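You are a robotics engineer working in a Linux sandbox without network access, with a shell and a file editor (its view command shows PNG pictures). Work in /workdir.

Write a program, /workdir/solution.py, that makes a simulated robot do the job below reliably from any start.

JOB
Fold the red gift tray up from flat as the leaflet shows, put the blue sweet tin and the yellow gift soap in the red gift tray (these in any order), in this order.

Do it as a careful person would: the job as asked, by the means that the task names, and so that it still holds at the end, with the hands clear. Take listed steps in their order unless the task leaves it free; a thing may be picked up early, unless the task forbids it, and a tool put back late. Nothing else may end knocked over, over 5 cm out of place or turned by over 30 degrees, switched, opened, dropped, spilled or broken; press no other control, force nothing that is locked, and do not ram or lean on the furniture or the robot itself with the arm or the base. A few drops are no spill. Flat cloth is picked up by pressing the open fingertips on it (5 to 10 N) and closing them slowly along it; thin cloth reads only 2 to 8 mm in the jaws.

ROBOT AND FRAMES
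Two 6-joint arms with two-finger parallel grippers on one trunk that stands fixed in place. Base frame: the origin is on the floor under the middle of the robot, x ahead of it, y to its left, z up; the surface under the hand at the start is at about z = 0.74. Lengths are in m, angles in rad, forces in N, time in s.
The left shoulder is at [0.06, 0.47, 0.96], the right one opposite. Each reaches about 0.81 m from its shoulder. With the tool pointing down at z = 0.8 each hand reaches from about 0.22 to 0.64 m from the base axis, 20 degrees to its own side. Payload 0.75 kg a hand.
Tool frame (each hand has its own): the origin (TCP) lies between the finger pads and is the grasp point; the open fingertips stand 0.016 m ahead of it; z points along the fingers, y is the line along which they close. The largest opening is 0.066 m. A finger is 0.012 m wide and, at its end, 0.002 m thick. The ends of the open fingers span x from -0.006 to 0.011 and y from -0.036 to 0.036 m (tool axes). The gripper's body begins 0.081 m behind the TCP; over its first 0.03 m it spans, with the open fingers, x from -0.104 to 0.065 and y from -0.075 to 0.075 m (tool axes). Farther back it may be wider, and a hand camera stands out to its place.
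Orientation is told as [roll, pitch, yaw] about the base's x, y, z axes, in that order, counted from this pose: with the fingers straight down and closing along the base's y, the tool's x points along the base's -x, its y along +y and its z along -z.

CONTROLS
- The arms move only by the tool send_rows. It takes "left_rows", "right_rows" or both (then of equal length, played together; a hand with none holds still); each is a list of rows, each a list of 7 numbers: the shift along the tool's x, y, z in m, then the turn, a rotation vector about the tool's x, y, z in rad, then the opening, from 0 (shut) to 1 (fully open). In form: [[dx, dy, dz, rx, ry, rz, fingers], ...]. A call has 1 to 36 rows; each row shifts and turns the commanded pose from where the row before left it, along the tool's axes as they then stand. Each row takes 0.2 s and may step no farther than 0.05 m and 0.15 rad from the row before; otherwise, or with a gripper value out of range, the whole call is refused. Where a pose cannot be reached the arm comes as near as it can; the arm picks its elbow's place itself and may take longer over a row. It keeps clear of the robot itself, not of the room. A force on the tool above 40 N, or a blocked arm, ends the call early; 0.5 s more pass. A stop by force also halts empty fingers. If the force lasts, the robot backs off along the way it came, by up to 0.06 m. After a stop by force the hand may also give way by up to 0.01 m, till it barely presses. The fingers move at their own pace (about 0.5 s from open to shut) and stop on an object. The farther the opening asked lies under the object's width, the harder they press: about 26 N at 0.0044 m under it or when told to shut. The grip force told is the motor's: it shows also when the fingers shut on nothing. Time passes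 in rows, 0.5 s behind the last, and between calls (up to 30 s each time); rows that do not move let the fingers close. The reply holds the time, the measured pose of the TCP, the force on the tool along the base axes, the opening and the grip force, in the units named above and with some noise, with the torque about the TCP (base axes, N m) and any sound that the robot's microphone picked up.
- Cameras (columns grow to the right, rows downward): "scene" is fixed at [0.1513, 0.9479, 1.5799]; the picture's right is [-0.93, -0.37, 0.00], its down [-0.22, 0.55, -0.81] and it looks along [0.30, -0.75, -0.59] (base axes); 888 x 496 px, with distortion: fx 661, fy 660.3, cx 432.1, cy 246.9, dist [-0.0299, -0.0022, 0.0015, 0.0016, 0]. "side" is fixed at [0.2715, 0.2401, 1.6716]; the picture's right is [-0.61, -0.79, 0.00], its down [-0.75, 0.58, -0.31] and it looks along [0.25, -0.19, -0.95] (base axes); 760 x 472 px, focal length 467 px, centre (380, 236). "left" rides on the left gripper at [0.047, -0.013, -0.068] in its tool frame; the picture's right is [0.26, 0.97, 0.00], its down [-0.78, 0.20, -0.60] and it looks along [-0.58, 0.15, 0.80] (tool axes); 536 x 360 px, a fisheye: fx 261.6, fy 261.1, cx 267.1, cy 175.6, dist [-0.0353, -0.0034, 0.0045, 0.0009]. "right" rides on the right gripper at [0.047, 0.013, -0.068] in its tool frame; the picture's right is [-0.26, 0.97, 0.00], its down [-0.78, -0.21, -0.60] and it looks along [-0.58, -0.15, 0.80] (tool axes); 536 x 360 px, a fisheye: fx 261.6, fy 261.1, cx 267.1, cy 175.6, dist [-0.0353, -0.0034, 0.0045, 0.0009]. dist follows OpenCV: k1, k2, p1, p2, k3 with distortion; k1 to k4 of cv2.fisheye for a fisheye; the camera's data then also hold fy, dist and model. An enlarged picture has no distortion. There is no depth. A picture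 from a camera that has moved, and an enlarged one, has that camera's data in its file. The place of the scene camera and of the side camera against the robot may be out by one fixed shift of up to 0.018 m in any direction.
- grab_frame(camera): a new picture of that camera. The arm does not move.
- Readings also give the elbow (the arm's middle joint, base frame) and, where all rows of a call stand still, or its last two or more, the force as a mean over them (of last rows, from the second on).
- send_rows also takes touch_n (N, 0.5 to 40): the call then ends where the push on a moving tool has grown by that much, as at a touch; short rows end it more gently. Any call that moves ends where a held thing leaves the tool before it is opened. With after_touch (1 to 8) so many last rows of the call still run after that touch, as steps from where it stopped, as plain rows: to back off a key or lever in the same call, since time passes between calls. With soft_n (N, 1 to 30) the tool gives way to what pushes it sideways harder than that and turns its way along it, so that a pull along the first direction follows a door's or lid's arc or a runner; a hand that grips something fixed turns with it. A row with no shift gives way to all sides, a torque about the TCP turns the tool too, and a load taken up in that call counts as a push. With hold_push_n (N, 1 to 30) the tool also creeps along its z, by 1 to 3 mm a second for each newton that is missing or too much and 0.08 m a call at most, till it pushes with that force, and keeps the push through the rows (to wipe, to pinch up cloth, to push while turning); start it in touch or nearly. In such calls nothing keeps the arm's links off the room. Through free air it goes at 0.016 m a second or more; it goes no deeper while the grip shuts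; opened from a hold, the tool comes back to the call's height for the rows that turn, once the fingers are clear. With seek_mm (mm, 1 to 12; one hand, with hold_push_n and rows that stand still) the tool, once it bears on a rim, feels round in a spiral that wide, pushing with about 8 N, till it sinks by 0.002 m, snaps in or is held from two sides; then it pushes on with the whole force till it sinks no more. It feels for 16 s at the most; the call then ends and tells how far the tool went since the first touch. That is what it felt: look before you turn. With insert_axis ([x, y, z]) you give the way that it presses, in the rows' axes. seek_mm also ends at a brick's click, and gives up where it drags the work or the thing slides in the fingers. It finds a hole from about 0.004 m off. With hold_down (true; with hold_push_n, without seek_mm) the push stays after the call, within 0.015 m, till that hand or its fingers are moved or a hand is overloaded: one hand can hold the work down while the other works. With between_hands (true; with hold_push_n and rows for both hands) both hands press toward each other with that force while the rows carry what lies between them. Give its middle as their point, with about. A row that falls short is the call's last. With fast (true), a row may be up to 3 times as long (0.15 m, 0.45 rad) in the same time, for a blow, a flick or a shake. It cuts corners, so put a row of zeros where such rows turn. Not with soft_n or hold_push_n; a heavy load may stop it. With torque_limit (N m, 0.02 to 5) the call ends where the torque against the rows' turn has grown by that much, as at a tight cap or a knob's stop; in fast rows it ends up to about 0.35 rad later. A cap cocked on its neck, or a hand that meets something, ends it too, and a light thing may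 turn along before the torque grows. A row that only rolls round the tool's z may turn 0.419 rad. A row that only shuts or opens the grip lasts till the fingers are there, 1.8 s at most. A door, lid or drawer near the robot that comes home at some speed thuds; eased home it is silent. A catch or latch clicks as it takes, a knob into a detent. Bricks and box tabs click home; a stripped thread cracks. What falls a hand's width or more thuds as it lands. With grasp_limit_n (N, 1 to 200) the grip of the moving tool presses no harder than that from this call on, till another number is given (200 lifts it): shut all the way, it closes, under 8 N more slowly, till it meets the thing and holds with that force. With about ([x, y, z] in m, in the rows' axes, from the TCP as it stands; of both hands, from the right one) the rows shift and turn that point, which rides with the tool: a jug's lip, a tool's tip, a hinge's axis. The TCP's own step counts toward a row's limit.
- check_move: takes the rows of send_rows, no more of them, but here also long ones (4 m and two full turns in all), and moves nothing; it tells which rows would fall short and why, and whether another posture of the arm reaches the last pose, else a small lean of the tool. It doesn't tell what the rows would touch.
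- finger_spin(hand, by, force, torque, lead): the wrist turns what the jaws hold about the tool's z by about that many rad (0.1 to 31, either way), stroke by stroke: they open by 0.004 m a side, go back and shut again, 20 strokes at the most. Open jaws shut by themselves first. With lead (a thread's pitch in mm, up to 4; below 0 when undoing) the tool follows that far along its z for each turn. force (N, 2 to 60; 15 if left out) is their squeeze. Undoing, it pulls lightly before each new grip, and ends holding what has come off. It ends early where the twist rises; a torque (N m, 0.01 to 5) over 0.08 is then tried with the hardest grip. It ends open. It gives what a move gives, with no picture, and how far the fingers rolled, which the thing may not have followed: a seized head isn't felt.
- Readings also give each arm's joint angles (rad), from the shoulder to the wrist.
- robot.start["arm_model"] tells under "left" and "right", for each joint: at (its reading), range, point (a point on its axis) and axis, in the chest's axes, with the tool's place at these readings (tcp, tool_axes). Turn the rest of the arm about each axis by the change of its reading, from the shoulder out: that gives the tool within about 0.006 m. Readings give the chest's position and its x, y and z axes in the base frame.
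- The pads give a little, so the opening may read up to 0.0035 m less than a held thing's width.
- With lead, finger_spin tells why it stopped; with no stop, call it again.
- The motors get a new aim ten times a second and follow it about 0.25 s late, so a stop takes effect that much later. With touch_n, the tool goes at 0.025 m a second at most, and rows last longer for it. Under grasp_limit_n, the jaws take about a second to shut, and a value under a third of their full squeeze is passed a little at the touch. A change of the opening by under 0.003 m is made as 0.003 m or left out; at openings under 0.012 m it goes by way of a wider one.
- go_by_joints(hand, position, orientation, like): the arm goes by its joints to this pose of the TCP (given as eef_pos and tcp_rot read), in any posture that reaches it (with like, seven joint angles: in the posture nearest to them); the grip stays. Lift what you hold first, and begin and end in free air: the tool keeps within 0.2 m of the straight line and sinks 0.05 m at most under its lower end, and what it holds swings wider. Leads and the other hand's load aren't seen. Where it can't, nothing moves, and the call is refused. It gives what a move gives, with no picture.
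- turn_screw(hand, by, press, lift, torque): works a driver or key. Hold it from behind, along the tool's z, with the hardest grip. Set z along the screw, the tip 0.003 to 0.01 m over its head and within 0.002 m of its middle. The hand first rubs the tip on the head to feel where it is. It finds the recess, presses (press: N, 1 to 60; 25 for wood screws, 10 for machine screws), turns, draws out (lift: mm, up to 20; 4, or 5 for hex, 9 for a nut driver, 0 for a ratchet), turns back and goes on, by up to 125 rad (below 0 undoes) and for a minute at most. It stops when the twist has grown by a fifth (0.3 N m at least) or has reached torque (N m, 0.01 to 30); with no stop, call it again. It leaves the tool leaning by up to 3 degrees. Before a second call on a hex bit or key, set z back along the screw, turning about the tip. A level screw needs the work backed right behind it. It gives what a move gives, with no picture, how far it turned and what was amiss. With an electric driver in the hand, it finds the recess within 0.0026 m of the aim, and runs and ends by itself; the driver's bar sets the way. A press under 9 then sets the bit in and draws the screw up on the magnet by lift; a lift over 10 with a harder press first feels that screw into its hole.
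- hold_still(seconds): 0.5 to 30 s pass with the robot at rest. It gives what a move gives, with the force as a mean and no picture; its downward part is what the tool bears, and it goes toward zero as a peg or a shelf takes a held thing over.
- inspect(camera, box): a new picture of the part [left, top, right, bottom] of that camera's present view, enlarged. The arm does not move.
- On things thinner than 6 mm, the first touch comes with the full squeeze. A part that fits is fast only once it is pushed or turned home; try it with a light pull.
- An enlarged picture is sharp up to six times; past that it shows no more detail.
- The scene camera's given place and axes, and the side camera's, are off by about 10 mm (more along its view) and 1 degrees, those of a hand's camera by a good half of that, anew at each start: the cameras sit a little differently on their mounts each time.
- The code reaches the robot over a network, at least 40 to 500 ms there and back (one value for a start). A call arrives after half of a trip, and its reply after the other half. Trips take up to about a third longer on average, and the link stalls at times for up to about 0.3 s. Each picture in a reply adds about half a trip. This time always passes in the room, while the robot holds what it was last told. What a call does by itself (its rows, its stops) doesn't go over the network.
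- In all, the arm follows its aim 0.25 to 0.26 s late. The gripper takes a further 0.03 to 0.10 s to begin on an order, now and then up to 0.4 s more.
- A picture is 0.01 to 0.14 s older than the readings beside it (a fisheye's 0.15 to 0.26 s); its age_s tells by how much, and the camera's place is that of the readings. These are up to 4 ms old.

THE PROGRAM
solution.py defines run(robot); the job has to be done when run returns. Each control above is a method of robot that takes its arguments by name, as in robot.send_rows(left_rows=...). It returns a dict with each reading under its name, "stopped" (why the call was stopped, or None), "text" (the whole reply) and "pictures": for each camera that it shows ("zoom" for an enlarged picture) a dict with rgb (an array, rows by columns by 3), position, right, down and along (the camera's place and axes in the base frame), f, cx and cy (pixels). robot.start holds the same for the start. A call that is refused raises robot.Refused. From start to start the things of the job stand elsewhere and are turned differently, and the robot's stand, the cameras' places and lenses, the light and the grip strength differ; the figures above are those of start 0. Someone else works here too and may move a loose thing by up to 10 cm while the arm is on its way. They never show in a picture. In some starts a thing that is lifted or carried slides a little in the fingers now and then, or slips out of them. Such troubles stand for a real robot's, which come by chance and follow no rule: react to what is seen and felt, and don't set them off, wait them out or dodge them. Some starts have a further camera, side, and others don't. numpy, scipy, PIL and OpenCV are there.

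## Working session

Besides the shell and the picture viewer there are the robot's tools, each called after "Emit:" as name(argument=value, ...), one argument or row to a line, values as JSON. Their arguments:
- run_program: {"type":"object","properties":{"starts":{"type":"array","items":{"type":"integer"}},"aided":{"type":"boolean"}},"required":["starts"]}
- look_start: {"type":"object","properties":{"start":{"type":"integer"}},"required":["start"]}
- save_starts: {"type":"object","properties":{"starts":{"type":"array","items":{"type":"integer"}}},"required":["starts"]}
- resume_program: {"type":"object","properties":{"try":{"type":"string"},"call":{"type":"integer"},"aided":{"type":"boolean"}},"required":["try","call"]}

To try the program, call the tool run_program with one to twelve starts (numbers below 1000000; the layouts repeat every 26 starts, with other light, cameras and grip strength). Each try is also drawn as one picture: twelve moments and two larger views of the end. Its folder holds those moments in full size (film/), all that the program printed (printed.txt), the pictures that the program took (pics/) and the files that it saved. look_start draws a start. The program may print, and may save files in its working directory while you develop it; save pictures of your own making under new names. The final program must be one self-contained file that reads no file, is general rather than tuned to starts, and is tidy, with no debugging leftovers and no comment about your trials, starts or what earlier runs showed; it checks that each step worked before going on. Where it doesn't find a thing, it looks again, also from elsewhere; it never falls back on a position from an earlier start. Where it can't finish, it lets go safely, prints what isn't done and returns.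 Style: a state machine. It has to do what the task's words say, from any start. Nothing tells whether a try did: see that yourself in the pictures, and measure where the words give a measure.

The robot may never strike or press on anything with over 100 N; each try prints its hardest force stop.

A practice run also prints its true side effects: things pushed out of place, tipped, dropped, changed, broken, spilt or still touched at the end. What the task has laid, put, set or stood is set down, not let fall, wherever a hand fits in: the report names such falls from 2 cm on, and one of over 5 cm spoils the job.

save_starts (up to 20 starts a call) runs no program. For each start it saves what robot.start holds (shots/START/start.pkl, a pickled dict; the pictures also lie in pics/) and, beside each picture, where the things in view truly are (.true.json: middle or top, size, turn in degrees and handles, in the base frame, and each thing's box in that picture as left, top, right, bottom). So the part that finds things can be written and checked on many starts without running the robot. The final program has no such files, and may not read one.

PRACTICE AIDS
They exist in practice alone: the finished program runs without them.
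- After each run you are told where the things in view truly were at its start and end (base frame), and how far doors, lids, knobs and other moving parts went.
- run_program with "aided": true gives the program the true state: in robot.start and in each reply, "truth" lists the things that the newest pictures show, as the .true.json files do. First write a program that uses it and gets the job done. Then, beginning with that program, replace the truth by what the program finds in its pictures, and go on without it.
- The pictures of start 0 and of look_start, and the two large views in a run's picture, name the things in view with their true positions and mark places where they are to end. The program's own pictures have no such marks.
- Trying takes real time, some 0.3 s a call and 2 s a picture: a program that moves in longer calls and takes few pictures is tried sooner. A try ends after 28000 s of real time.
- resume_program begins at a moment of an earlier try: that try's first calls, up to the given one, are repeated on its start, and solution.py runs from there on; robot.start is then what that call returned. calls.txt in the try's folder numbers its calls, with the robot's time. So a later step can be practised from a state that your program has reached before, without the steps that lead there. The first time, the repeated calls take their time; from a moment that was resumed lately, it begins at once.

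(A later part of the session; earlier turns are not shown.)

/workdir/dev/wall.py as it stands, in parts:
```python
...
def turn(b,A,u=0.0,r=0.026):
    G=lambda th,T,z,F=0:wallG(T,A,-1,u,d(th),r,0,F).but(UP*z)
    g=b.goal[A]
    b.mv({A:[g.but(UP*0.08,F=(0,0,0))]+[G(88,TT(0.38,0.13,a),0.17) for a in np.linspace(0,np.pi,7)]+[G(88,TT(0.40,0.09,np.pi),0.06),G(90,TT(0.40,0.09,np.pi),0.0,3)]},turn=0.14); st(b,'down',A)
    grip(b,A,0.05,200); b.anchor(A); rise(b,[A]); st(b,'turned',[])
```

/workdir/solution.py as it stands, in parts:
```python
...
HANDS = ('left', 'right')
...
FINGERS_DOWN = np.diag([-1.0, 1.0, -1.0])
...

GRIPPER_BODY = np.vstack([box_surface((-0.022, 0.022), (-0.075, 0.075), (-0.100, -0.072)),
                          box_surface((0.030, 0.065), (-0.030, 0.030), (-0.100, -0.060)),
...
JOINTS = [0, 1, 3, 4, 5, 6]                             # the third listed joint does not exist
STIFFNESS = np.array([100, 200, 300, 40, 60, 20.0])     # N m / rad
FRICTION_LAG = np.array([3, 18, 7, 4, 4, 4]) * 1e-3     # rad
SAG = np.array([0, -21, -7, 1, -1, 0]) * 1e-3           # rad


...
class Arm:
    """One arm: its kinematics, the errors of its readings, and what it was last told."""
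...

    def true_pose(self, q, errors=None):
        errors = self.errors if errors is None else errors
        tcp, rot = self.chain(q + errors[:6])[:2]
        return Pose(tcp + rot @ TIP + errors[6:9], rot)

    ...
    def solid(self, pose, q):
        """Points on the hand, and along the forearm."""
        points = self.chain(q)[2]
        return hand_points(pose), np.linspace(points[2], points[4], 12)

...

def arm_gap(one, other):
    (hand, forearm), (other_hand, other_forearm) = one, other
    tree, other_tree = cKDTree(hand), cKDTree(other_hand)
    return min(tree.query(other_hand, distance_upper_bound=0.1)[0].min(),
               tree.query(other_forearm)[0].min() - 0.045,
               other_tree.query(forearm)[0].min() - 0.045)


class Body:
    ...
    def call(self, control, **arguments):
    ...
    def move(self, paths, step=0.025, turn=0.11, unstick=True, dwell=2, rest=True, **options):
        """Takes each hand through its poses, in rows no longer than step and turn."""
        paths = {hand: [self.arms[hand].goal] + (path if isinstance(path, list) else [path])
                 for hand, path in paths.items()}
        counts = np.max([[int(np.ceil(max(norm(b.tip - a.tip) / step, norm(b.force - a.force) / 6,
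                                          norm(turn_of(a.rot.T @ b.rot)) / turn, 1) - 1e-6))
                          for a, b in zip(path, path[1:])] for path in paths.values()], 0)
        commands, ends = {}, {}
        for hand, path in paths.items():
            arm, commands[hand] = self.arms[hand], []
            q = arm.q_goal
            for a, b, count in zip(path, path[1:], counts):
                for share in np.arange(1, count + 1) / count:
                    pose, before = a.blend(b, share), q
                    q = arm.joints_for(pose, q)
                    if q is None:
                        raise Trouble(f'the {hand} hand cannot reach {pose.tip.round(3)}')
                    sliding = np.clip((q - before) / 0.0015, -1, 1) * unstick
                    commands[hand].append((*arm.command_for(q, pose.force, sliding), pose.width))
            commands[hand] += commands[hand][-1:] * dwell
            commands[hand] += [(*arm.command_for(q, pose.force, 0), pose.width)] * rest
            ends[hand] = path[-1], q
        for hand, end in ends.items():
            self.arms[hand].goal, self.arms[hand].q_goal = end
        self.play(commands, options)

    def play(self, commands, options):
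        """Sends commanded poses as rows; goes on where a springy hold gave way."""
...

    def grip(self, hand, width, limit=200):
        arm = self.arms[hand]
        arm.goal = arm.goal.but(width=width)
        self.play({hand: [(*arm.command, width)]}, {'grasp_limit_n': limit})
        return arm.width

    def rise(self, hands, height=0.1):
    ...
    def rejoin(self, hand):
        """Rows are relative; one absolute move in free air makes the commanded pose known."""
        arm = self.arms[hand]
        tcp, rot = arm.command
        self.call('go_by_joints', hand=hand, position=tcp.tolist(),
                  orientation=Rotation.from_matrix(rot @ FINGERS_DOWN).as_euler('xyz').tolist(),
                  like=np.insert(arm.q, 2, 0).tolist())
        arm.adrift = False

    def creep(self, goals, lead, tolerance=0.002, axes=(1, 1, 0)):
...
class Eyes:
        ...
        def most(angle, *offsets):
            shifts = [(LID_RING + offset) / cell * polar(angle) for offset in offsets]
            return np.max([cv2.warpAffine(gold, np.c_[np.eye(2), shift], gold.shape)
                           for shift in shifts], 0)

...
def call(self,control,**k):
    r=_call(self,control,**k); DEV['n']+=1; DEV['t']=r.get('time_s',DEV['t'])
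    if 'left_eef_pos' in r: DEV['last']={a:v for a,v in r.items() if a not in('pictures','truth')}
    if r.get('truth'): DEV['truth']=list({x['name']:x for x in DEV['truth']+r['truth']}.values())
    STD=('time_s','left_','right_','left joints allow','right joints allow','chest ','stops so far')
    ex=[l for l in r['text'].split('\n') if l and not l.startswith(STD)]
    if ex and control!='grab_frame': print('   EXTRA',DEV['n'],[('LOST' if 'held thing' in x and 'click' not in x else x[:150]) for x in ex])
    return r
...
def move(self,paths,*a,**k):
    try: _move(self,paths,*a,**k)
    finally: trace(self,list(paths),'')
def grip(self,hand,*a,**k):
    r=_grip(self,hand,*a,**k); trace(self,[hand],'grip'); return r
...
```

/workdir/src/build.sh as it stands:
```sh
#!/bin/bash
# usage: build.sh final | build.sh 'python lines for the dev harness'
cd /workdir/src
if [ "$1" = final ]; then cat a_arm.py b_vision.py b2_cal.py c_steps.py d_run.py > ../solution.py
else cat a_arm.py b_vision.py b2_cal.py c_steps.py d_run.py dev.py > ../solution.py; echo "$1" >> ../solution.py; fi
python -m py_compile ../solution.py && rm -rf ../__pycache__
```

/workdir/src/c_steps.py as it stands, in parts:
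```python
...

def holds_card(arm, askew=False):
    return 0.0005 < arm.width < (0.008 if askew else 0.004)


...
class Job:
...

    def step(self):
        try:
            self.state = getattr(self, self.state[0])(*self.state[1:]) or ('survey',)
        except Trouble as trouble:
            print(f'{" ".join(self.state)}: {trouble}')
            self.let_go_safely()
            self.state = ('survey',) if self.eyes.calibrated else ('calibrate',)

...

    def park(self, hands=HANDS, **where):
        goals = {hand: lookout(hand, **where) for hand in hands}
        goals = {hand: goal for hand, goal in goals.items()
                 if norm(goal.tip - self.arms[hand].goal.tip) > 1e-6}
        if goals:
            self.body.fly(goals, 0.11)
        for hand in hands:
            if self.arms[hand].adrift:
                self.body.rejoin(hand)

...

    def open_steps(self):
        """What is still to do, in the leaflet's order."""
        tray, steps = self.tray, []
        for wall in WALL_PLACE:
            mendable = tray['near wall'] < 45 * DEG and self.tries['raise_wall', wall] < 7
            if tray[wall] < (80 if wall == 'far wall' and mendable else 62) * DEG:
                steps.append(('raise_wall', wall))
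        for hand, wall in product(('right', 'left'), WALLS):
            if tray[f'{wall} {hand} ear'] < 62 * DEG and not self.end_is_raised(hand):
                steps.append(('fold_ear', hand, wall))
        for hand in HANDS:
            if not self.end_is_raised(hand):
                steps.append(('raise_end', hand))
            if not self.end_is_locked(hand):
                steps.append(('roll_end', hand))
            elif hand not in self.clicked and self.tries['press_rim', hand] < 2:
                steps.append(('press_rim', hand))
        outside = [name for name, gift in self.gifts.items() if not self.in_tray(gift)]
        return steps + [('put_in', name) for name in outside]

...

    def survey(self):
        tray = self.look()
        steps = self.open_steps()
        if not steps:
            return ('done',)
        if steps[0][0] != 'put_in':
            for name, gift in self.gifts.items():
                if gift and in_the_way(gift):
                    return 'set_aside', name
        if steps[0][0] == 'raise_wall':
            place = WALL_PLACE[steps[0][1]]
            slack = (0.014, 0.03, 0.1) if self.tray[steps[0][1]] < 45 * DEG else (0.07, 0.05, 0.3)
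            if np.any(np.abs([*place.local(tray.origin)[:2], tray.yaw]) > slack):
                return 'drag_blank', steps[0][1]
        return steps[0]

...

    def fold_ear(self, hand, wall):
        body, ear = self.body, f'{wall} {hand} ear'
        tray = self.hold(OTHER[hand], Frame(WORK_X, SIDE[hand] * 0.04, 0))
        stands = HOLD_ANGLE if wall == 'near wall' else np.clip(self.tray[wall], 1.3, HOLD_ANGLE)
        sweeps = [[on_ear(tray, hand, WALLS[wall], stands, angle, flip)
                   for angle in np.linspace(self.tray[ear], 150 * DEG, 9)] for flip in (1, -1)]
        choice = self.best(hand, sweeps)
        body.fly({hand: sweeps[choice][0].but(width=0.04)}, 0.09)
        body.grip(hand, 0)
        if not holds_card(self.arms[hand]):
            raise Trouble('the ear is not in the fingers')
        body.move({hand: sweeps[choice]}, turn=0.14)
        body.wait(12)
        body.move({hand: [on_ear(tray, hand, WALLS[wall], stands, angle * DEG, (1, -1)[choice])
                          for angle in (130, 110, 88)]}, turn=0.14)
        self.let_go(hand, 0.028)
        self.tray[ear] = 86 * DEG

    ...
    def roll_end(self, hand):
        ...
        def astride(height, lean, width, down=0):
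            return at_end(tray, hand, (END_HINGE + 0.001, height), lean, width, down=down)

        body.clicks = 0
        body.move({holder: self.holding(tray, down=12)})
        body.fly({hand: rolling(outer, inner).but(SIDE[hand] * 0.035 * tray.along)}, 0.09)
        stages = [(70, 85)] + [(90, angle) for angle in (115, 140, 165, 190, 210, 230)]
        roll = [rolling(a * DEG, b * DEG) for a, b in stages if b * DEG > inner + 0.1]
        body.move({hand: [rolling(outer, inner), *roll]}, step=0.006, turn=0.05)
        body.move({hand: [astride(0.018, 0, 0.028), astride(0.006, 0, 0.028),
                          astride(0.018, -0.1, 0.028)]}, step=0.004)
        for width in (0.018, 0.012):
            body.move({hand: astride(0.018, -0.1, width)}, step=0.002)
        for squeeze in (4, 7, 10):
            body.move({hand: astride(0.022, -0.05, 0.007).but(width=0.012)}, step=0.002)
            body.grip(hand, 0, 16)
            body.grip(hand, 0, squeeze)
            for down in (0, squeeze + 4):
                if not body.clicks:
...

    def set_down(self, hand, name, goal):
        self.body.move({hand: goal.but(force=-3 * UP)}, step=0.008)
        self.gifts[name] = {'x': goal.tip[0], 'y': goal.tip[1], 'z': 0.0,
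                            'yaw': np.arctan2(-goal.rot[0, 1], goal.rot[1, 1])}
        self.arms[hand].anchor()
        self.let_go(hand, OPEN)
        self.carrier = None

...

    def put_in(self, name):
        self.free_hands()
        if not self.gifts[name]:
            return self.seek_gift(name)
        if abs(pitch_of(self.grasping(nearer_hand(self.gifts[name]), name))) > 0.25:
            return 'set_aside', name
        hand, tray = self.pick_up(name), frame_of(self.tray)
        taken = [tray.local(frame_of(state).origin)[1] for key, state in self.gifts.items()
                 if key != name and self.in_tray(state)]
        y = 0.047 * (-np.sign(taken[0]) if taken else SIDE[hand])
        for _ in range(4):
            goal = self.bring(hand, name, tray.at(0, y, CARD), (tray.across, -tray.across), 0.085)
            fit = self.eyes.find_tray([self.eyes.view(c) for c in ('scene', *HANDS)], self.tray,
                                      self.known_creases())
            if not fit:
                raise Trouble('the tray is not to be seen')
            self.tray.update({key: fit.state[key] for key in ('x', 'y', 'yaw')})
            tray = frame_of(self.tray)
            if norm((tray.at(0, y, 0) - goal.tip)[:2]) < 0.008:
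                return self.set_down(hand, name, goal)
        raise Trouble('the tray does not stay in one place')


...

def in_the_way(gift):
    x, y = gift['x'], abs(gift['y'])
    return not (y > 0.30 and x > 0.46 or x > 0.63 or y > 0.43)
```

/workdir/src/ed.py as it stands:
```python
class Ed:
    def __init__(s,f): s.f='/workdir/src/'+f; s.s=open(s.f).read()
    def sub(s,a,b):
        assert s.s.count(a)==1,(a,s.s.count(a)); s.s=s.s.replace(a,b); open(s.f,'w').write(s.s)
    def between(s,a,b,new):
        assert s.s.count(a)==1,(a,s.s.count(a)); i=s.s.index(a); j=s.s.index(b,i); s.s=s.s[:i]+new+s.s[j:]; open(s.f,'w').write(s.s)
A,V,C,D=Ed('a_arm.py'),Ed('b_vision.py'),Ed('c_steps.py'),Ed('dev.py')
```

View /workdir/runs/075_start25/film.png

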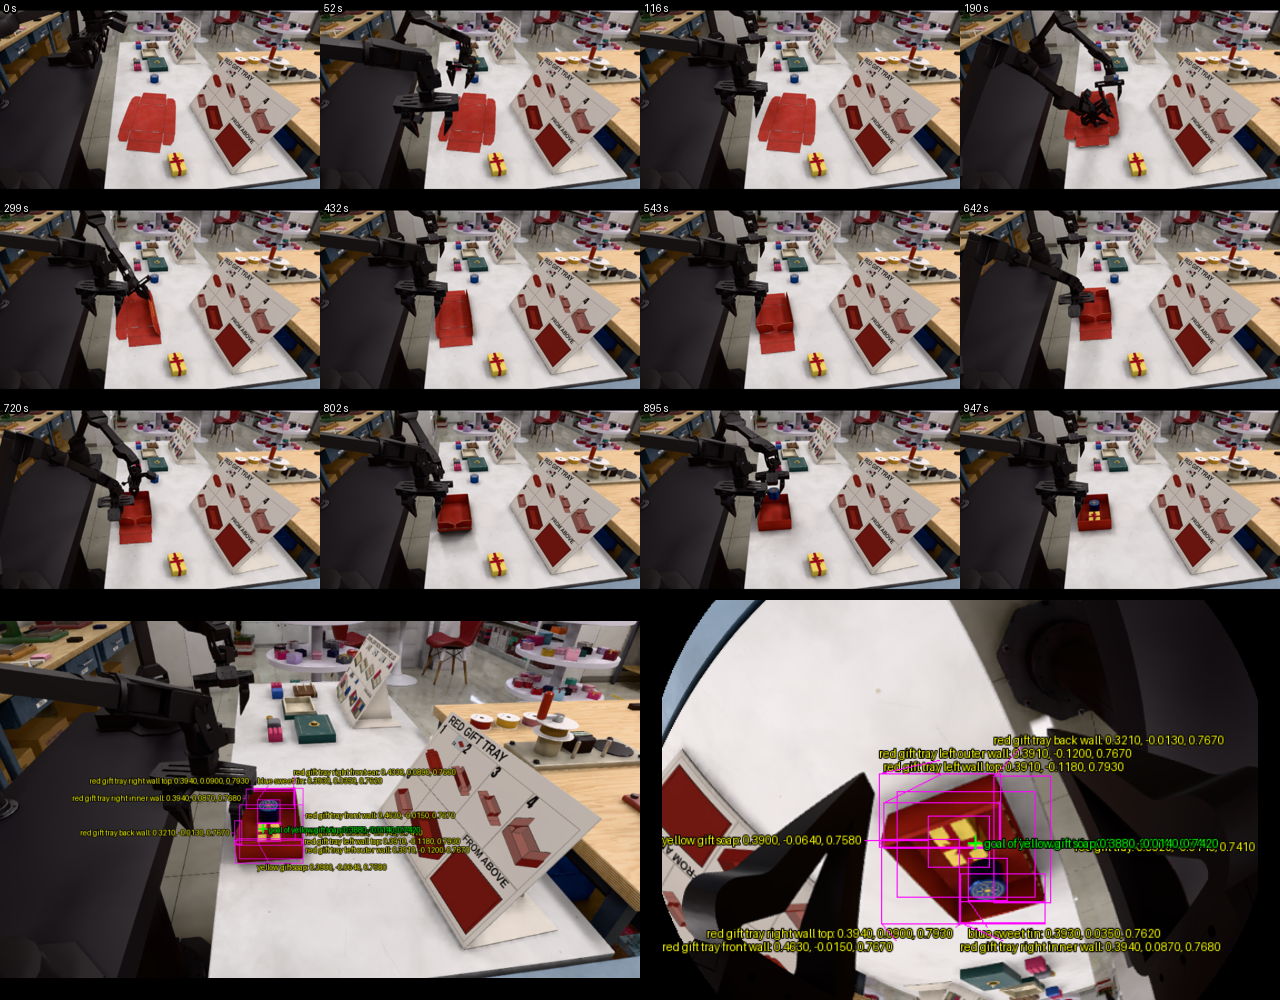

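```bash
cd /workdir; ./lg 075_start25 56 76; echo; ./lg 075_start0 84 104; ./pu 075 2>/dev/null | head -40
```

```text
59 pinch_up:1312 fly (389,-2,-3) |l 92,79,27 e-2,1,-3 F-8,4,0 w66.0 |r 93,-77,26 e-1,0,-3 F-3,-3,-1 w66.0
60 pinch_up:1313 land (389,-2,-3) |l 93,79,15 e-1,1,-1 F0,0,0 w66.0 |r 95,-76,18 e1,2,1 F3,1,0 w66.0
61 pinch_up:1313 land (389,-2,-3) |l 93,80,4 e-1,1,-1 F-11,5,5 w66.0 |r 94,-77,4 e1,0,0 F0,-1,10 w65.5
62 pinch_up:1315 (389,-2,-3) |l 93,81,2 e0,1,0 F1,-1,17 w65.5 |r 93,-78,2 e-1,0,0 F-1,0,16 w66.0
63 pinch_up:1318 grip (389,-2,-3) |l 92,81,1 e-1,1,0 F2,-2,18 w60.5
64 pinch_up:1319 sweep (389,-2,-3) |l 92,81,2 e1,1,0 F14,-9,12 w60.5
65 pinch_up:1320 sweep (389,-2,-3) F7 |l 91,81,5 e1,1,0 F11,-8,13 w60.2
66 pinch_up:1321 (389,-2,-3) F8 |r 93,-78,3 e-1,-1,0 F10,8,13 w65.8
67 pinch_up:1322 grip (389,-2,-2) F8 |r 90,-79,3 e-3,-1,-1 F9,6,16 w60.5
68 pinch_up:1323 (387,-3,-1) F8 |l 98,82,6 e2,2,1 F5,-3,3 w47.5
69 pinch_up:1324 (386,-4,-1) F8 |l 95,83,6 e-2,2,-7 F5,-4,-2 w66.0
70 pinch_up:1328 sweep (382,-4,-2) F34 |r 88,-78,14 e-7,-2,-1 F8,4,23 w57.0
 EXTRA 71 ['stopped in row 20 (right hand): the force on the tool passed its limit at 40 N (the readings are from after the stop); the commanded pose is now the m']
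71 pinch_up:1329 sweep (378,-3,-2) F50 |r 88,-77,21 e0,0,0 F-1,-1,0 w49.8
raise_wall far wall: stopped in row 20 (right hand): the force on the tool passed its limit at 40 N (the readings are from after the stop); the commanded pose is now the 
 EXTRA 72 ['LOST']
73 let_go_safely:1051 <lambda> (382,-3,-1 z2/1) F22 |r 83,-79,22 e1,0,1 F1,0,2 w39.5
74 let_go_safely:1051 <lambda> (382,-3,-1 z2/1) F22 |l 99,81,7 e0,0,0 F-1,1,0 w66.0
75 draw_back:1040 grip (378,-2,-2) F22 |r 89,-78,23 e1,0,2 F1,-2,2 w54.2
76 draw_back:1041 (364,-8,-6 z17/8) F12 LN4 LF7 Lo8 |r 89,-74,50 e-2,-1,-4 F-1,0,-4 w54.5

85 pinch_up:1312 fly (378,3,-1) |l 95,75,28 e0,-2,-1 F2,-2,0 w65.7 |r 95,-80,30 e0,-1,0 F-9,-8,0 w66.0
86 pinch_up:1313 land (378,3,-1) |l 96,74,18 e0,-3,1 F-2,2,0 w65.7 |r 96,-80,19 e1,-1,3 F-7,-5,1 w66.0
87 pinch_up:1313 land (378,3,-1) |l 96,76,4 e0,-1,0 F9,-6,8 w65.0 |r 96,-81,4 e1,-2,0 F-8,-5,8 w65.5
88 pinch_up:1315 (378,3,-1) |l 95,76,2 e0,0,0 F-1,1,20 w65.4 |r 95,-82,2 e0,-1,0 F-3,0,14 w65.5
89 pinch_up:1318 grip (378,3,-1) |l 95,76,2 e0,0,0 F-6,4,16 w59.5
90 pinch_up:1319 sweep (378,3,-1) |l 95,76,3 e2,0,0 F14,-8,14 w59.5
91 pinch_up:1320 sweep (378,3,-1) F7 |l 94,77,6 e1,1,0 F14,-10,13 w59.2
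92 pinch_up:1321 (378,3,-1) F7 |r 95,-83,3 e-1,-2,0 F12,10,12 w65.5
93 pinch_up:1322 grip (375,1,0) F7 |r 94,-82,3 e-3,-1,0 F5,4,13 w60.4
94 pinch_up:1323 (375,1,0) F7 |l 102,79,7 e2,0,1 F7,-2,2 w42.6
95 pinch_up:1324 (375,1,0) F7 |l 98,80,7 e-2,1,-7 F6,-6,-2 w66.0
96 pinch_up:1328 sweep (364,1,-1) F25 |r 97,-83,13 e-8,-4,-3 F9,4,18 w48.6
97 pinch_up:1329 sweep (365,2,-1) F8 |r 87,-80,16 e-9,0,-10 F3,-3,23 w36.7
98 raise_wall:1244 (365,2,-1) F8 |l 86,69,23 e0,-1,-2 F4,-2,1 w45.1
99 raise_wall:1247 grip (365,2,-1) F8 |l 86,69,23 e0,-1,-1 F-6,3,-1 w0.0
100 raise_wall:1249 let_go (365,2,-1) F8 |r 88,-79,21 e2,1,5 F1,3,-1 w39.4
101 raise_wall:1249 let_go (364,2,-1) F8 |r 94,-80,28 e7,0,12 F1,-1,6 w64.5
102 raise_wall:1249 let_go (356,-7,2 z43/18) F6 LF8 Lo9 Lt4 Li4 |r 93,-77,97 e2,-1,-3 F2,0,-7 w66.0
raise_wall far wall: the wall is not in the fingers
103 let_go_safely:1051 <lambda> (356,-7,2 z43/18) F6 LF8 Lo9 Lt4 Li4 |r 94,-76,98 e1,1,1 F0,2,-1 w66.0
104 let_go_safely:1051 <lambda> (356,-7,2 z43/18) F6 LF8 Lo9 Lt4 Li4 |l 99,73,25 e0,0,0 F-11,8,1 w0.0
075s0 84 F lg:0/w60/x78 l:0/w60/x78 l:7/w59/x78 rg:7/w60/x75 r:25/w49/x64 r:8/w37/x65 lg:8/w0/x65 FAIL
075s0 125 F lg:8/w59/x73 l:9/w59/x73 l:15/w59/x73 rg:16/w62/x71 r:39/w48/x58 r:62/w46/x59 lg:62/w2/x59
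075s0 159 N lg:0/w61/x20 l:0/w61/x20 l:7/w61/x20 rg:8/w61/x20 r:31/w58/x21 r:48/w49/x24 lg:50/w2/x26
075s1 76 F lg:0/w62/x76 l:0/w61/x76 l:8/w61/x76 rg:8/w61/x76 r:36/w58/x71 r:54/w49/x68 lg:57/w3/x65
075s1 113 N lg:0/w62/x20 l:0/w62/x20 l:7/w62/x20 rg:8/w62/x20 r:32/w60/x20 r:55/w55/x21 lg:55/w1/x23
075s15 93 F lg:0/w61/x72 l:0/w61/x72 l:7/w60/x72 rg:7/w60/x72 r:32/w56/x65 r:51/w48/x61 lg:52/w6/x58
075s15 130 N lg:0/w58/x14 l:0/w58/x14 l:7/w58/x15 rg:8/w62/x15 r:32/w60/x15 r:52/w53/x16 lg:54/w2/x18
075s16 76 F lg:0/w59/x71 l:0/w59/x71 l:7/w59/x71 rg:7/w59/x70 r:33/w55/x64 r:53/w48/x63 lg:54/w5/x60
075s16 114 N lg:0/w61/x24 l:0/w61/x24 l:8/w61/x24 rg:8/w62/x25 r:32/w60/x25 r:53/w54/x25 lg:53/w2/x29
075s18 76 F lg:0/w60/x85 l:0/w60/x85 l:7/w60/x85 rg:7/w62/x84 r:34/w59/x78 r:52/w48/x76 lg:54/w4/x72
075s18 110 N lg:0/w61/x21 l:0/w61/x21 l:7/w60/x21 rg:8/w61/x22 r:31/w60/x22 r:53/w53/x23 lg:54/w1/x25
075s19 92 F lg:0/w62/x80 l:0/w62/x80 l:8/w62/x79 rg:8/w62/x77 r:33/w58/x71 r:52/w49/x69 lg:54/w5/x68
075s19 131 N lg:0/w62/x18 l:0/w62/x19 l:8/w62/x19 rg:8/w61/x19 r:32/w59/x20 r:52/w52/x20 lg:52/w2/x22
075s20 93 F lg:0/w61/x80 l:0/w61/x80 l:8/w61/x80 rg:8/w62/x79 r:34/w58/x71 r:54/w49/x69 lg:57/w3/x66
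075s20 130 N lg:0/w61/x21 l:0/w61/x21 l:7/w60/x21 rg:8/w61/x21 r:31/w59/x21 r:50/w51/x22 lg:51/w2/x24
075s21 76 F lg:0/w62/x82 l:0/w62/x82 l:7/w61/x82 rg:7/w60/x82 r:34/w56/x75 r:53/w49/x74 lg:55/w4/x71
075s21 110 N lg:0/w62/x20 l:0/w62/x20 l:8/w62/x20 rg:8/w63/x20 r:32/w60/x21 r:53/w54/x21 lg:53/w2/x23
075s22 93 F lg:0/w61/x79 l:0/w61/x79 l:8/w61/x79 rg:8/w60/x79 r:34/w57/x74 r:54/w48/x71 lg:60/w2/x69
075s22 132 N lg:0/w59/x21 l:0/w59/x21 l:7/w59/x21 rg:7/w61/x21 r:31/w59/x22 r:53/w54/x22 lg:53/w1/x25
075s23 77 F lg:0/w60/x84 l:0/w59/x84 l:7/w59/x84 rg:8/w63/x84 r:35/w60/x77 r:52/w48/x71 lg:56/w4/x68
075s23 114 N lg:0/w60/x20 l:0/w60/x20 l:7/w60/x20 rg:7/w60/x20 r:30/w58/x21 r:50/w52/x21 lg:52/w2/x24
075s24 58 F lg:0/w58/x80 l:0/w58/x79 l:7/w58/x79 rg:7/w61/x78 r:32/w57/x70 r:50/w49/x69 lg:51/w6/x64
075s24 97 N lg:0/w62/x23 l:0/w62/x23 l:7/w61/x23 rg:8/w62/x23 r:32/w60/x24 r:50/w50/x27 lg:50/w2/x27
075s25 58 F lg:0/w60/x89 l:0/w60/x89 l:7/w60/x89 rg:8/w60/x89 r:34/w57/x82 r:50/w50/x78 FAIL
075s25 97 F rg:18/w57/x70 r:36/w47/x55 r:55/w46/x55 lg:61/w2/x54
075s25 128 N lg:0/w60/x20 l:0/w60/x20 l:7/w59/x20 rg:7/w61/x20 r:31/w59/x20 r:49/w50/x22 lg:49/w2/x24
```

```bash
cd /workdir/src; cat > e.py <<'E'
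from ed import *
A.sub("""        tcp, rot = arm.command
        self.call('go_by_joints', hand=hand, position=tcp.tolist(),
                  orientation=Rotation.from_matrix(rot @ FINGERS_DOWN).as_euler('xyz').tolist(),
                  like=np.insert(arm.q, 2, 0).tolist())
        arm.adrift = False
""","""        (tcp, rot), arm.adrift = arm.command, False
        self.call('go_by_joints', hand=hand, position=tcp.tolist(),
                  orientation=Rotation.from_matrix(rot @ FINGERS_DOWN).as_euler('xyz').tolist(),
                  like=np.insert(arm.q, 2, 0).tolist())
""")
A.sub('''    def true_pose(self, q, errors=None):
''','''    def true_pose(self, q, errors=None):
        """Where the fingertips really are at these joint readings."""
''')
A.sub('''        """Takes each hand through its poses, in rows no longer than step and turn."""
''','''        """Takes each hand through its poses, in rows no longer than step and turn.

        With unstick, the command leads by the joints' friction, and stays dwell rows at the end;
        with rest, that lead is then taken off.
        """
''')
A.sub('''GRIPPER_BODY = np.vstack(''','''# Points on the gripper and on one finger, from the fingertips, in the tool's axes.
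GRIPPER_BODY = np.vstack(''')
A.sub('''STIFFNESS = np.array([100, 200, 300, 40, 60, 20.0])     # N m / rad
FRICTION_LAG = np.array([3, 18, 7, 4, 4, 4]) * 1e-3     # rad
SAG = np.array([0, -21, -7, 1, -1, 0]) * 1e-3           # rad
''','''STIFFNESS = np.array([100, 200, 300, 40, 60, 20.0])     # N m / rad
FRICTION_LAG = np.array([3, 18, 7, 4, 4, 4]) * 1e-3     # rad that a moving joint trails by
SAG = np.array([0, -21, -7, 1, -1, 0]) * 1e-3           # rad that make up for the arm's weight
''')
A.sub('''def arm_gap(one, other):
''','''def arm_gap(one, other):
    """The room between two arms, each given as by Arm.solid."""
''')
A.sub('''    def grip(self, hand, width, limit=200):
''','''    def grip(self, hand, width, limit=200):
        """Moves only the fingers, which press with the limit at most."""
''')
A.sub('''        self.play({hand: [(*arm.command, width)]}, {'grasp_limit_n': limit})
        return arm.width
''','''        self.play({hand: [(*arm.command, width)]}, {'grasp_limit_n': limit})
''')
C.sub('''    def step(self):
        try:
            self.state = getattr(self, self.state[0])(*self.state[1:]) or ('survey',)
        except Trouble as trouble:
''','''    def step(self):
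        try:
            self.state = getattr(self, self.state[0])(*self.state[1:]) or ('survey',)
        except (Trouble, np.linalg.LinAlgError) as trouble:
''')
C.sub('''    def park(self, hands=HANDS, **where):
''','''    def park(self, hands=HANDS, **where):
        """Takes the hands to their lookouts."""
''')
C.sub('''    def open_steps(self):
        """What is still to do, in the leaflet's order."""
''','''    def open_steps(self):
        """What is still to do, in the leaflet's order: long walls, ears, ends; then the gifts."""
''')
C.sub('''    def survey(self):
''','''    def survey(self):
        """Looks, and picks the first open step, or what has to be moved before it."""
''')
C.sub('''    def fold_ear(self, hand, wall):
''','''    def fold_ear(self, hand, wall):
        """Grips an ear by its faces and holds it well past square, so that it stays folded in."""
''')
C.sub('''        body.move({hand: [astride(0.018, 0, 0.028), astride(0.006, 0, 0.028),
''','''        # Astride the doubled wall, the fingers squeeze it flat and slide down until the tabs click.
        body.move({hand: [astride(0.018, 0, 0.028), astride(0.006, 0, 0.028),
''')
C.sub('''    def set_down(self, hand, name, goal):
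''','''    def set_down(self, hand, name, goal):
        """Lowers the gift until it bears on its place, and only then opens the hand."""
''')
C.sub('''    def put_in(self, name):
''','''    def put_in(self, name):
        """Sets a gift in the free half of the tray, after a last look at where the tray stands."""
''')
C.sub('''def in_the_way(gift):
''','''def in_the_way(gift):
    """Whether a gift stands where the blank or the hands have to go while folding."""
''')
C.sub('''def holds_card(arm, askew=False):
''','''def holds_card(arm, askew=False):
    """Whether the shut fingers stand a card's thickness apart, or more for a card held askew."""
''')
E
python e.py && grep -n "= *self.body.grip\|= *body.grip\|(body.grip\|if body.grip" c_steps.py; ./build.sh final; python lint.py; grep -n "#" ../solution.py | grep -v "# ---" | cut -c1-130; grep -n -i "start\b\|starts\|trial\|truth\|open(" ../solution.py | cut -c1-130; md5sum ../solution.py
```

```text
long lines 0 of 1612
26:TIP = np.array([0.0025, 0.0, 0.016])        # middle between the fingertips, in the tool frame
117:# Points on the gripper and on one finger, from the fingertips, in the tool's axes.
125:JOINTS = [0, 1, 3, 4, 5, 6]                             # the third listed joint does not exist
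126:STIFFNESS = np.array([100, 200, 300, 40, 60, 20.0])     # N m / rad
127:FRICTION_LAG = np.array([3, 18, 7, 4, 4, 4]) * 1e-3     # rad that a moving joint trails by
128:SAG = np.array([0, -21, -7, 1, -1, 0]) * 1e-3           # rad that make up for the arm's weight
157:        self.errors = np.zeros(15)      # joint offsets, base shift, camera shift, camera turn
455:        self.arms = np.zeros(self.size[::-1], np.uint8)     # where the arms may hide the view
498:            if name == 'red':       # bridges the slots and the card's pale cut edges
665:    nudges: np.ndarray      # for each view, the shift and turn of its camera
666:    good: int               # marks that lie on an edge in a picture
667:    share: float            # ... out of those in plain sight
681:WALL_HINGE, WALL = 0.071, 0.052             # half the base's width; the height of all walls
682:EAR_HINGE, END_HINGE = 0.1033, 0.1058       # distances from the middle, along the tray
686:# The panels of the flat blank, in mm; an end's panels by their two creases and half widths.
699:        self.panels = {'base': (None, None, None)}      # parent, a point on the crease, its axis
732:# The tin mirrors: its side is blue when seen from afar, its lid when seen from above.
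736:GIFT_TOPS = {TIN: ('cool', TIN_HEIGHT), SOAP: ('yellow', SOAP_HEIGHT)}      # as seen beside red
848:LOCKED, SPRUNG = (90, 180), (52, 108)       # an end wall's angle and its curl, in degrees
858:ARM_DOUBT = np.repeat([0.04, 0.04, 0.005, 0.005, 0.008], 3)     # as Arm.errors
859:CAMERA_NOISE = np.repeat([0.0008, 0.002], 3)                    # of one sighting: m, rad
903:GRASP = 0.026                               # how far from its crease a wall is gripped
905:FULL_LEAN = 128 * DEG                       # as far as a hand can take a long wall
906:OVERFOLD = 147 * DEG                        # from here a long wall springs back to upright
907:WALL_TILT = 0.34                            # keeps two hands on one wall clear of each other
909:WALL_HANDOVER = {'far wall': 68 * DEG, 'near wall': 58 * DEG}       # as low as the hand can lean
984:        self.holder = None      # the hand on the near wall, and its place along the wall
985:        self.carrier = None     # the hand that has a gift
986:        self.grip_height = 0.0  # ... and how far over the gift's foot
987:        self.clicked = set()    # the ends whose tabs were heard to go home
1335:        if wall == 'far wall':      # leaning away from the robot, the pin slips sooner
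1437:        # Astride the doubled wall, the fingers squeeze it flat and slide down until the tabs click.
146:    def __init__(self, start, hand):
147:        model = start['arm_model'][hand]
148:        chest, axes = np.array(start['chest position']), np.array(start['chest axes'])
158:        self.take(start)
161:        picture = start['pictures'][hand]
272:        self.arms = {hand: Arm(robot.start, hand) for hand in HANDS}
388:            start, end = arm.joints_for(first, arm.q_goal), arm.joints_for(last)
389:            if start is None or end is None:
393:                rot = arm.true_pose(start + share * (end - start)).rot
395:                if arm.joints_for(paths[hand][-1], start + share * (end - start)) is None:
397:                        tip=arm.true_pose(start + share * (end - start)).tip)
599:            trial, nudges = unpack(values)
600:            marks = self.marks(self.corners(trial))
606:            trial, nudges = unpack(change)
609:                numbers, pixels, normals = self.outline(view, self.corners(trial), nudge)
766:            for start in [shape.search(views, guess, yaws)] + [last] * bool(last):
767:                fit = shape.fit(views, start, doubts)
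825:                    trials = [state] + [{**state, **choice} for choice in choices]
826:                    scores = [TRAY.overlap(views, trial) - 2 * sum(
827:                        abs(trial[k] - state[k]) for k in choices[0]) / DEG for trial in trials]
828:                    state = trials[int(np.argmax(scores))]
1217:        start, end, press = frame_of(self.tray), WALL_PLACE[wall], 12
1221:            choices = [[leaning_home(arm, start.blend(end, share).at(x, SIDE[hand] * y, CARD), lean)
994d19b5929402dc91f472fdb1ae3b7e  ../solution.py
```

Emit:
run_program(
  starts=[108,213,337,478,1005,1020,2712,52000,77777,314161,640010,908163],
  aided=false,
)

```text
start 108: the program ran to its end; ended at 1035 s after 396 calls; force stops 0; side effects: none; picture: runs/076_start108/film.png
truly, at the start (base frame, m): red gift tray middle [0.444, -0.026, 0.741], turned -85.0 degrees; blue sweet tin middle [0.352, 0.346, 0.76], turned 5.0 degrees; red gift tray inside top [0.448, -0.025, 0.742], turned -85.0 degrees; yellow gift soap middle [0.5, -0.3, 0.756], turned 172.0 degrees; red gift tray left front ear middle [0.336, 0.1, 0.741], turned to 0.0 degrees (shut 90.0, open 0.0); red gift tray left outer wall middle [0.432, 0.106, 0.741], turned to 0.0 degrees (shut 90.0, open 0.0); red gift tray left wall top middle [0.429, 0.134, 0.741], turned to 0.0 degrees (shut 90.0, open 0.0); red gift tray left inner wall middle [0.427, 0.162, 0.741], turned to 0.0 degrees (shut 90.0, open 0.0); red gift tray front wall middle [0.347, -0.034, 0.741], turned to 0.0 degrees (shut 90.0, open 0.0); red gift tray right front ear middle [0.361, -0.169, 0.741], turned to 0.0 degrees (shut 90.0, open 0.0); red gift tray left back ear middle [0.527, 0.118, 0.741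], turned to 0.0 degrees (shut 90.0, open 0.0); red gift tray right outer wall middle [0.456, -0.157, 0.741], turned to 0.0 degrees (shut 90.0, open 0.0); red gift tray right wall top middle [0.459, -0.185, 0.741], turned to 0.0 degrees (shut 90.0, open 0.0); red gift tray right inner wall middle [0.462, -0.213, 0.741], turned to 0.0 degrees (shut 90.0, open 0.0); red gift tray back wall middle [0.541, -0.017, 0.741], turned to 0.0 degrees (shut 90.0, open 0.0); red gift tray right back ear middle [0.552, -0.151, 0.741], turned to 0.0 degrees (shut 90.0, open 0.0)
truly, at the end (base frame, m): red gift tray middle [0.389, -0.014, 0.741], turned -90.0 degrees; blue sweet tin middle [0.39, 0.033, 0.762], turned -46.0 degrees; red gift tray inside top [0.393, -0.014, 0.742], turned -90.0 degrees; yellow gift soap middle [0.389, -0.063, 0.758], turned -90.0 degrees; red gift tray right wall top middle [0.389, -0.118, 0.793], turned to 87.2 degrees (shut 90.0, open 0.0); red gift tray right front ear middle [0.349, -0.117, 0.766], turned to 89.6 degrees (shut 90.0, open 0.0); red gift tray left wall top middle [0.39, 0.09, 0.793], turned to 87.0 degrees (shut 90.0, open 0.0); red gift tray right outer wall middle [0.389, -0.12, 0.767], turned to 89.5 degrees (shut 90.0, open 0.0); red gift tray right inner wall middle [0.389, -0.115, 0.768], turned to 93.1 degrees (shut 90.0, open 0.0); red gift tray left front ear middle [0.35, 0.09, 0.766], turned to 89.6 degrees (shut 90.0, open 0.0); red gift tray left outer wall middle [0.39, 0.092, 0.767], turned to 89.5 degrees (shut 90.0, open 0.0); red gift tray right back ear middle [0.428, -0.118, 0.766], turned to 89.6 degrees (shut 90.0, open 0.0); red gift tray left inner wall middle [0.39, 0.087, 0.768], turned to 93.0 degrees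 (shut 90.0, open 0.0); red gift tray left back ear middle [0.429, 0.09, 0.766], turned to 89.6 degrees (shut 90.0, open 0.0); red gift tray front wall middle [0.318, -0.013, 0.767], turned to 89.2 degrees (shut 90.0, open 0.0); red gift tray back wall middle [0.46, -0.014, 0.767], turned to 89.4 degrees (shut 90.0, open 0.0)
truly, parts that move: red gift tray left front ear turns from 90 (shut) to 0 (open) degrees: 0 at the start, 0 to 149.5 on the way, 89.6 at the end; red gift tray left outer wall turns from 90 (shut) to 0 (open) degrees: 0 at the start, 0 to 90.5 on the way, 89.5 at the end; red gift tray left wall top turns from 90 (shut) to 0 (open) degrees: 0 at the start, -0.1 to 104 on the way, 87 at the end; red gift tray left inner wall turns from 90 (shut) to 0 (open) degrees: 0 at the start, 0 to 108.8 on the way, 93 at the end; red gift tray front wall turns from 90 (shut) to 0 (open) degrees: 0 at the start, 0 to 127.2 on the way, 89.2 at the end; red gift tray right front ear turns from 90 (shut) to 0 (open) degrees: 0 at the start, -0.1 to 148.9 on the way, 89.6 at the end; red gift tray left back ear turns from 90 (shut) to 0 (open) degrees: 0 at the start, -18.3 to 148.5 on the way, 89.6 at the end; red gift tray right outer wall turns from 90 (shut) to 0 (open) degrees: 0 at the start, -0.5 to 90.5 on the way, 89.5 at the end
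set_aside yellow gift soap: the yellow gift soap is not in the fingers
The tray is folded, and the tin and the soap are in it.

start 213: the program ran to its end; ended at 942 s after 356 calls; force stops 0; side effects: none; picture: runs/076_start213/film.png
truly, at the start (base frame, m): red gift tray middle [0.389, 0.203, 0.741], turned 93.0 degrees; blue sweet tin middle [0.663, 0.253, 0.76], turned 23.0 degrees; red gift tray inside top [0.385, 0.203, 0.742], turned 93.0 degrees; yellow gift soap middle [0.488, -0.236, 0.756], turned 95.0 degrees; red gift tray left inner wall middle [0.399, 0.015, 0.741], turned to 0.0 degrees (shut 90.0, open 0.0); red gift tray left wall top middle [0.398, 0.043, 0.741], turned to 0.0 degrees (shut 90.0, open 0.0); red gift tray left back ear middle [0.301, 0.063, 0.741], turned to 0.0 degrees (shut 90.0, open 0.0); red gift tray left outer wall middle [0.396, 0.071, 0.741], turned to 0.0 degrees (shut 90.0, open 0.0); red gift tray right front ear middle [0.477, 0.343, 0.741], turned to 0.0 degrees (shut 90.0, open 0.0); red gift tray right outer wall middle [0.382, 0.335, 0.741], turned to 0.0 degrees (shut 90.0, open 0.0); red gift tray right wall top middle [0.38, 0.363, 0.741], turned to 0.0 degrees (shut 90.0, open 0.0); red gift tray right inner wall middle [0.379, 0.391, 0.741], turned to 0.0 degrees (shut 90.0, open 0.0); red gift tray front wall middle [0.486, 0.208, 0.741], turned to 0.0 degrees (shut 90.0, open 0.0); red gift tray left front ear middle [0.492, 0.073, 0.741], turned to 0.0 degrees (shut 90.0, open 0.0); red gift tray right back ear middle [0.286, 0.332, 0.741], turned to 0.0 degrees (shut 90.0, open 0.0); red gift tray back wall middle [0.292, 0.197, 0.741], turned to -0.0 degrees (shut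 90.0, open 0.0)
truly, at the end (base frame, m): red gift tray middle [0.383, -0.014, 0.741], turned 91.0 degrees; blue sweet tin middle [0.384, 0.032, 0.762], turned -31.0 degrees; red gift tray inside top [0.379, -0.014, 0.742], turned 91.0 degrees; yellow gift soap middle [0.384, -0.063, 0.758], turned 91.0 degrees; red gift tray left wall top middle [0.384, -0.118, 0.793], turned to 87.2 degrees (shut 90.0, open 0.0); red gift tray left back ear middle [0.345, -0.118, 0.766], turned to 89.6 degrees (shut 90.0, open 0.0); red gift tray left outer wall middle [0.384, -0.12, 0.767], turned to 89.5 degrees (shut 90.0, open 0.0); red gift tray left inner wall middle [0.384, -0.115, 0.768], turned to 92.4 degrees (shut 90.0, open 0.0); red gift tray right wall top middle [0.382, 0.09, 0.793], turned to 87.1 degrees (shut 90.0, open 0.0); red gift tray right back ear middle [0.343, 0.089, 0.766], turned to 89.6 degrees (shut 90.0, open 0.0); red gift tray left front ear middle [0.424, -0.117, 0.766], turned to 89.6 degrees (shut 90.0, open 0.0); red gift tray right outer wall middle [0.382, 0.092, 0.767], turned to 89.5 degrees (shut 90.0, open 0.0); red gift tray right inner wall middle [0.382, 0.087, 0.768], turned to 93.0 degrees (shut 90.0, open 0.0); red gift tray right front ear middle [0.422, 0.09, 0.766], turned to 89.6 degrees (shut 90.0, open 0.0); red gift tray back wall middle [0.312, -0.015, 0.767], turned to 89.2 degrees (shut 90.0, open 0.0); red gift tray front wall middle [0.455, -0.013, 0.767], turned to 89.4 degrees (shut 90.0, open 0.0)
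truly, parts that move: red gift tray left inner wall turns from 90 (shut) to 0 (open) degrees: 0 at the start, 0 to 105.7 on the way, 92.4 at the end; red gift tray left wall top turns from 90 (shut) to 0 (open) degrees: 0 at the start, -0.1 to 103.9 on the way, 87.2 at the end; red gift tray left back ear turns from 90 (shut) to 0 (open) degrees: 0 at the start, 0 to 150.3 on the way, 89.6 at the end; red gift tray left outer wall turns from 90 (shut) to 0 (open) degrees: 0 at the start, -0.1 to 90.5 on the way, 89.5 at the end; red gift tray right front ear turns from 90 (shut) to 0 (open) degrees: 0 at the start, -13.5 to 149.3 on the way, 89.6 at the end; red gift tray right outer wall turns from 90 (shut) to 0 (open) degrees: 0 at the start, 0 to 90.5 on the way, 89.5 at the end; red gift tray right wall top turns from 90 (shut) to 0 (open) degrees: 0 at the start, -0.1 to 103.9 on the way, 87.1 at the end; red gift tray right inner wall turns from 90 (shut) to 0 (open) degrees: 0 at the start, 0 to 108.1 on the way, 93 at the end
The tray is folded, and the tin and the soap are in it.

start 337: the program ran to its end; ended at 807 s after 327 calls; force stops 0; side effects: none; picture: runs/076_start337/film.png
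truly, at the start (base frame, m): red gift tray middle [0.464, -0.035, 0.741], turned 77.0 degrees; blue sweet tin middle [0.528, 0.317, 0.76], turned -15.0 degrees; red gift tray inside top [0.461, -0.035, 0.742], turned 77.0 degrees; yellow gift soap middle [0.53, -0.327, 0.756], turned 93.0 degrees; red gift tray right back ear middle [0.402, 0.118, 0.741], turned to 0.0 degrees (shut 90.0, open 0.0); red gift tray left wall top middle [0.428, -0.191, 0.741], turned to 0.0 degrees (shut 90.0, open 0.0); red gift tray left inner wall middle [0.421, -0.219, 0.741], turned to 0.0 degrees (shut 90.0, open 0.0); red gift tray left outer wall middle [0.434, -0.164, 0.741], turned to 0.0 degrees (shut 90.0, open 0.0); red gift tray left back ear middle [0.341, -0.145, 0.741], turned to 0.0 degrees (shut 90.0, open 0.0); red gift tray right outer wall middle [0.495, 0.093, 0.741], turned to 0.0 degrees (shut 90.0, open 0.0); red gift tray right wall top middle [0.501, 0.121, 0.741], turned to 0.0 degrees (shut 90.0, open 0.0); red gift tray right inner wall middle [0.507, 0.148, 0.741], turned to 0.0 degrees (shut 90.0, open 0.0); red gift tray left front ear middle [0.527, -0.189, 0.741], turned to 0.0 degrees (shut 90.0, open 0.0); red gift tray back wall middle [0.37, -0.013, 0.741], turned to 0.0 degrees (shut 90.0, open 0.0); red gift tray right front ear middle [0.588, 0.074, 0.741], turned to 0.0 degrees (shut 90.0, open 0.0); red gift tray front wall middle [0.559, -0.058, 0.741], turned to 0.0 degrees (shut 90.0, open 0.0)
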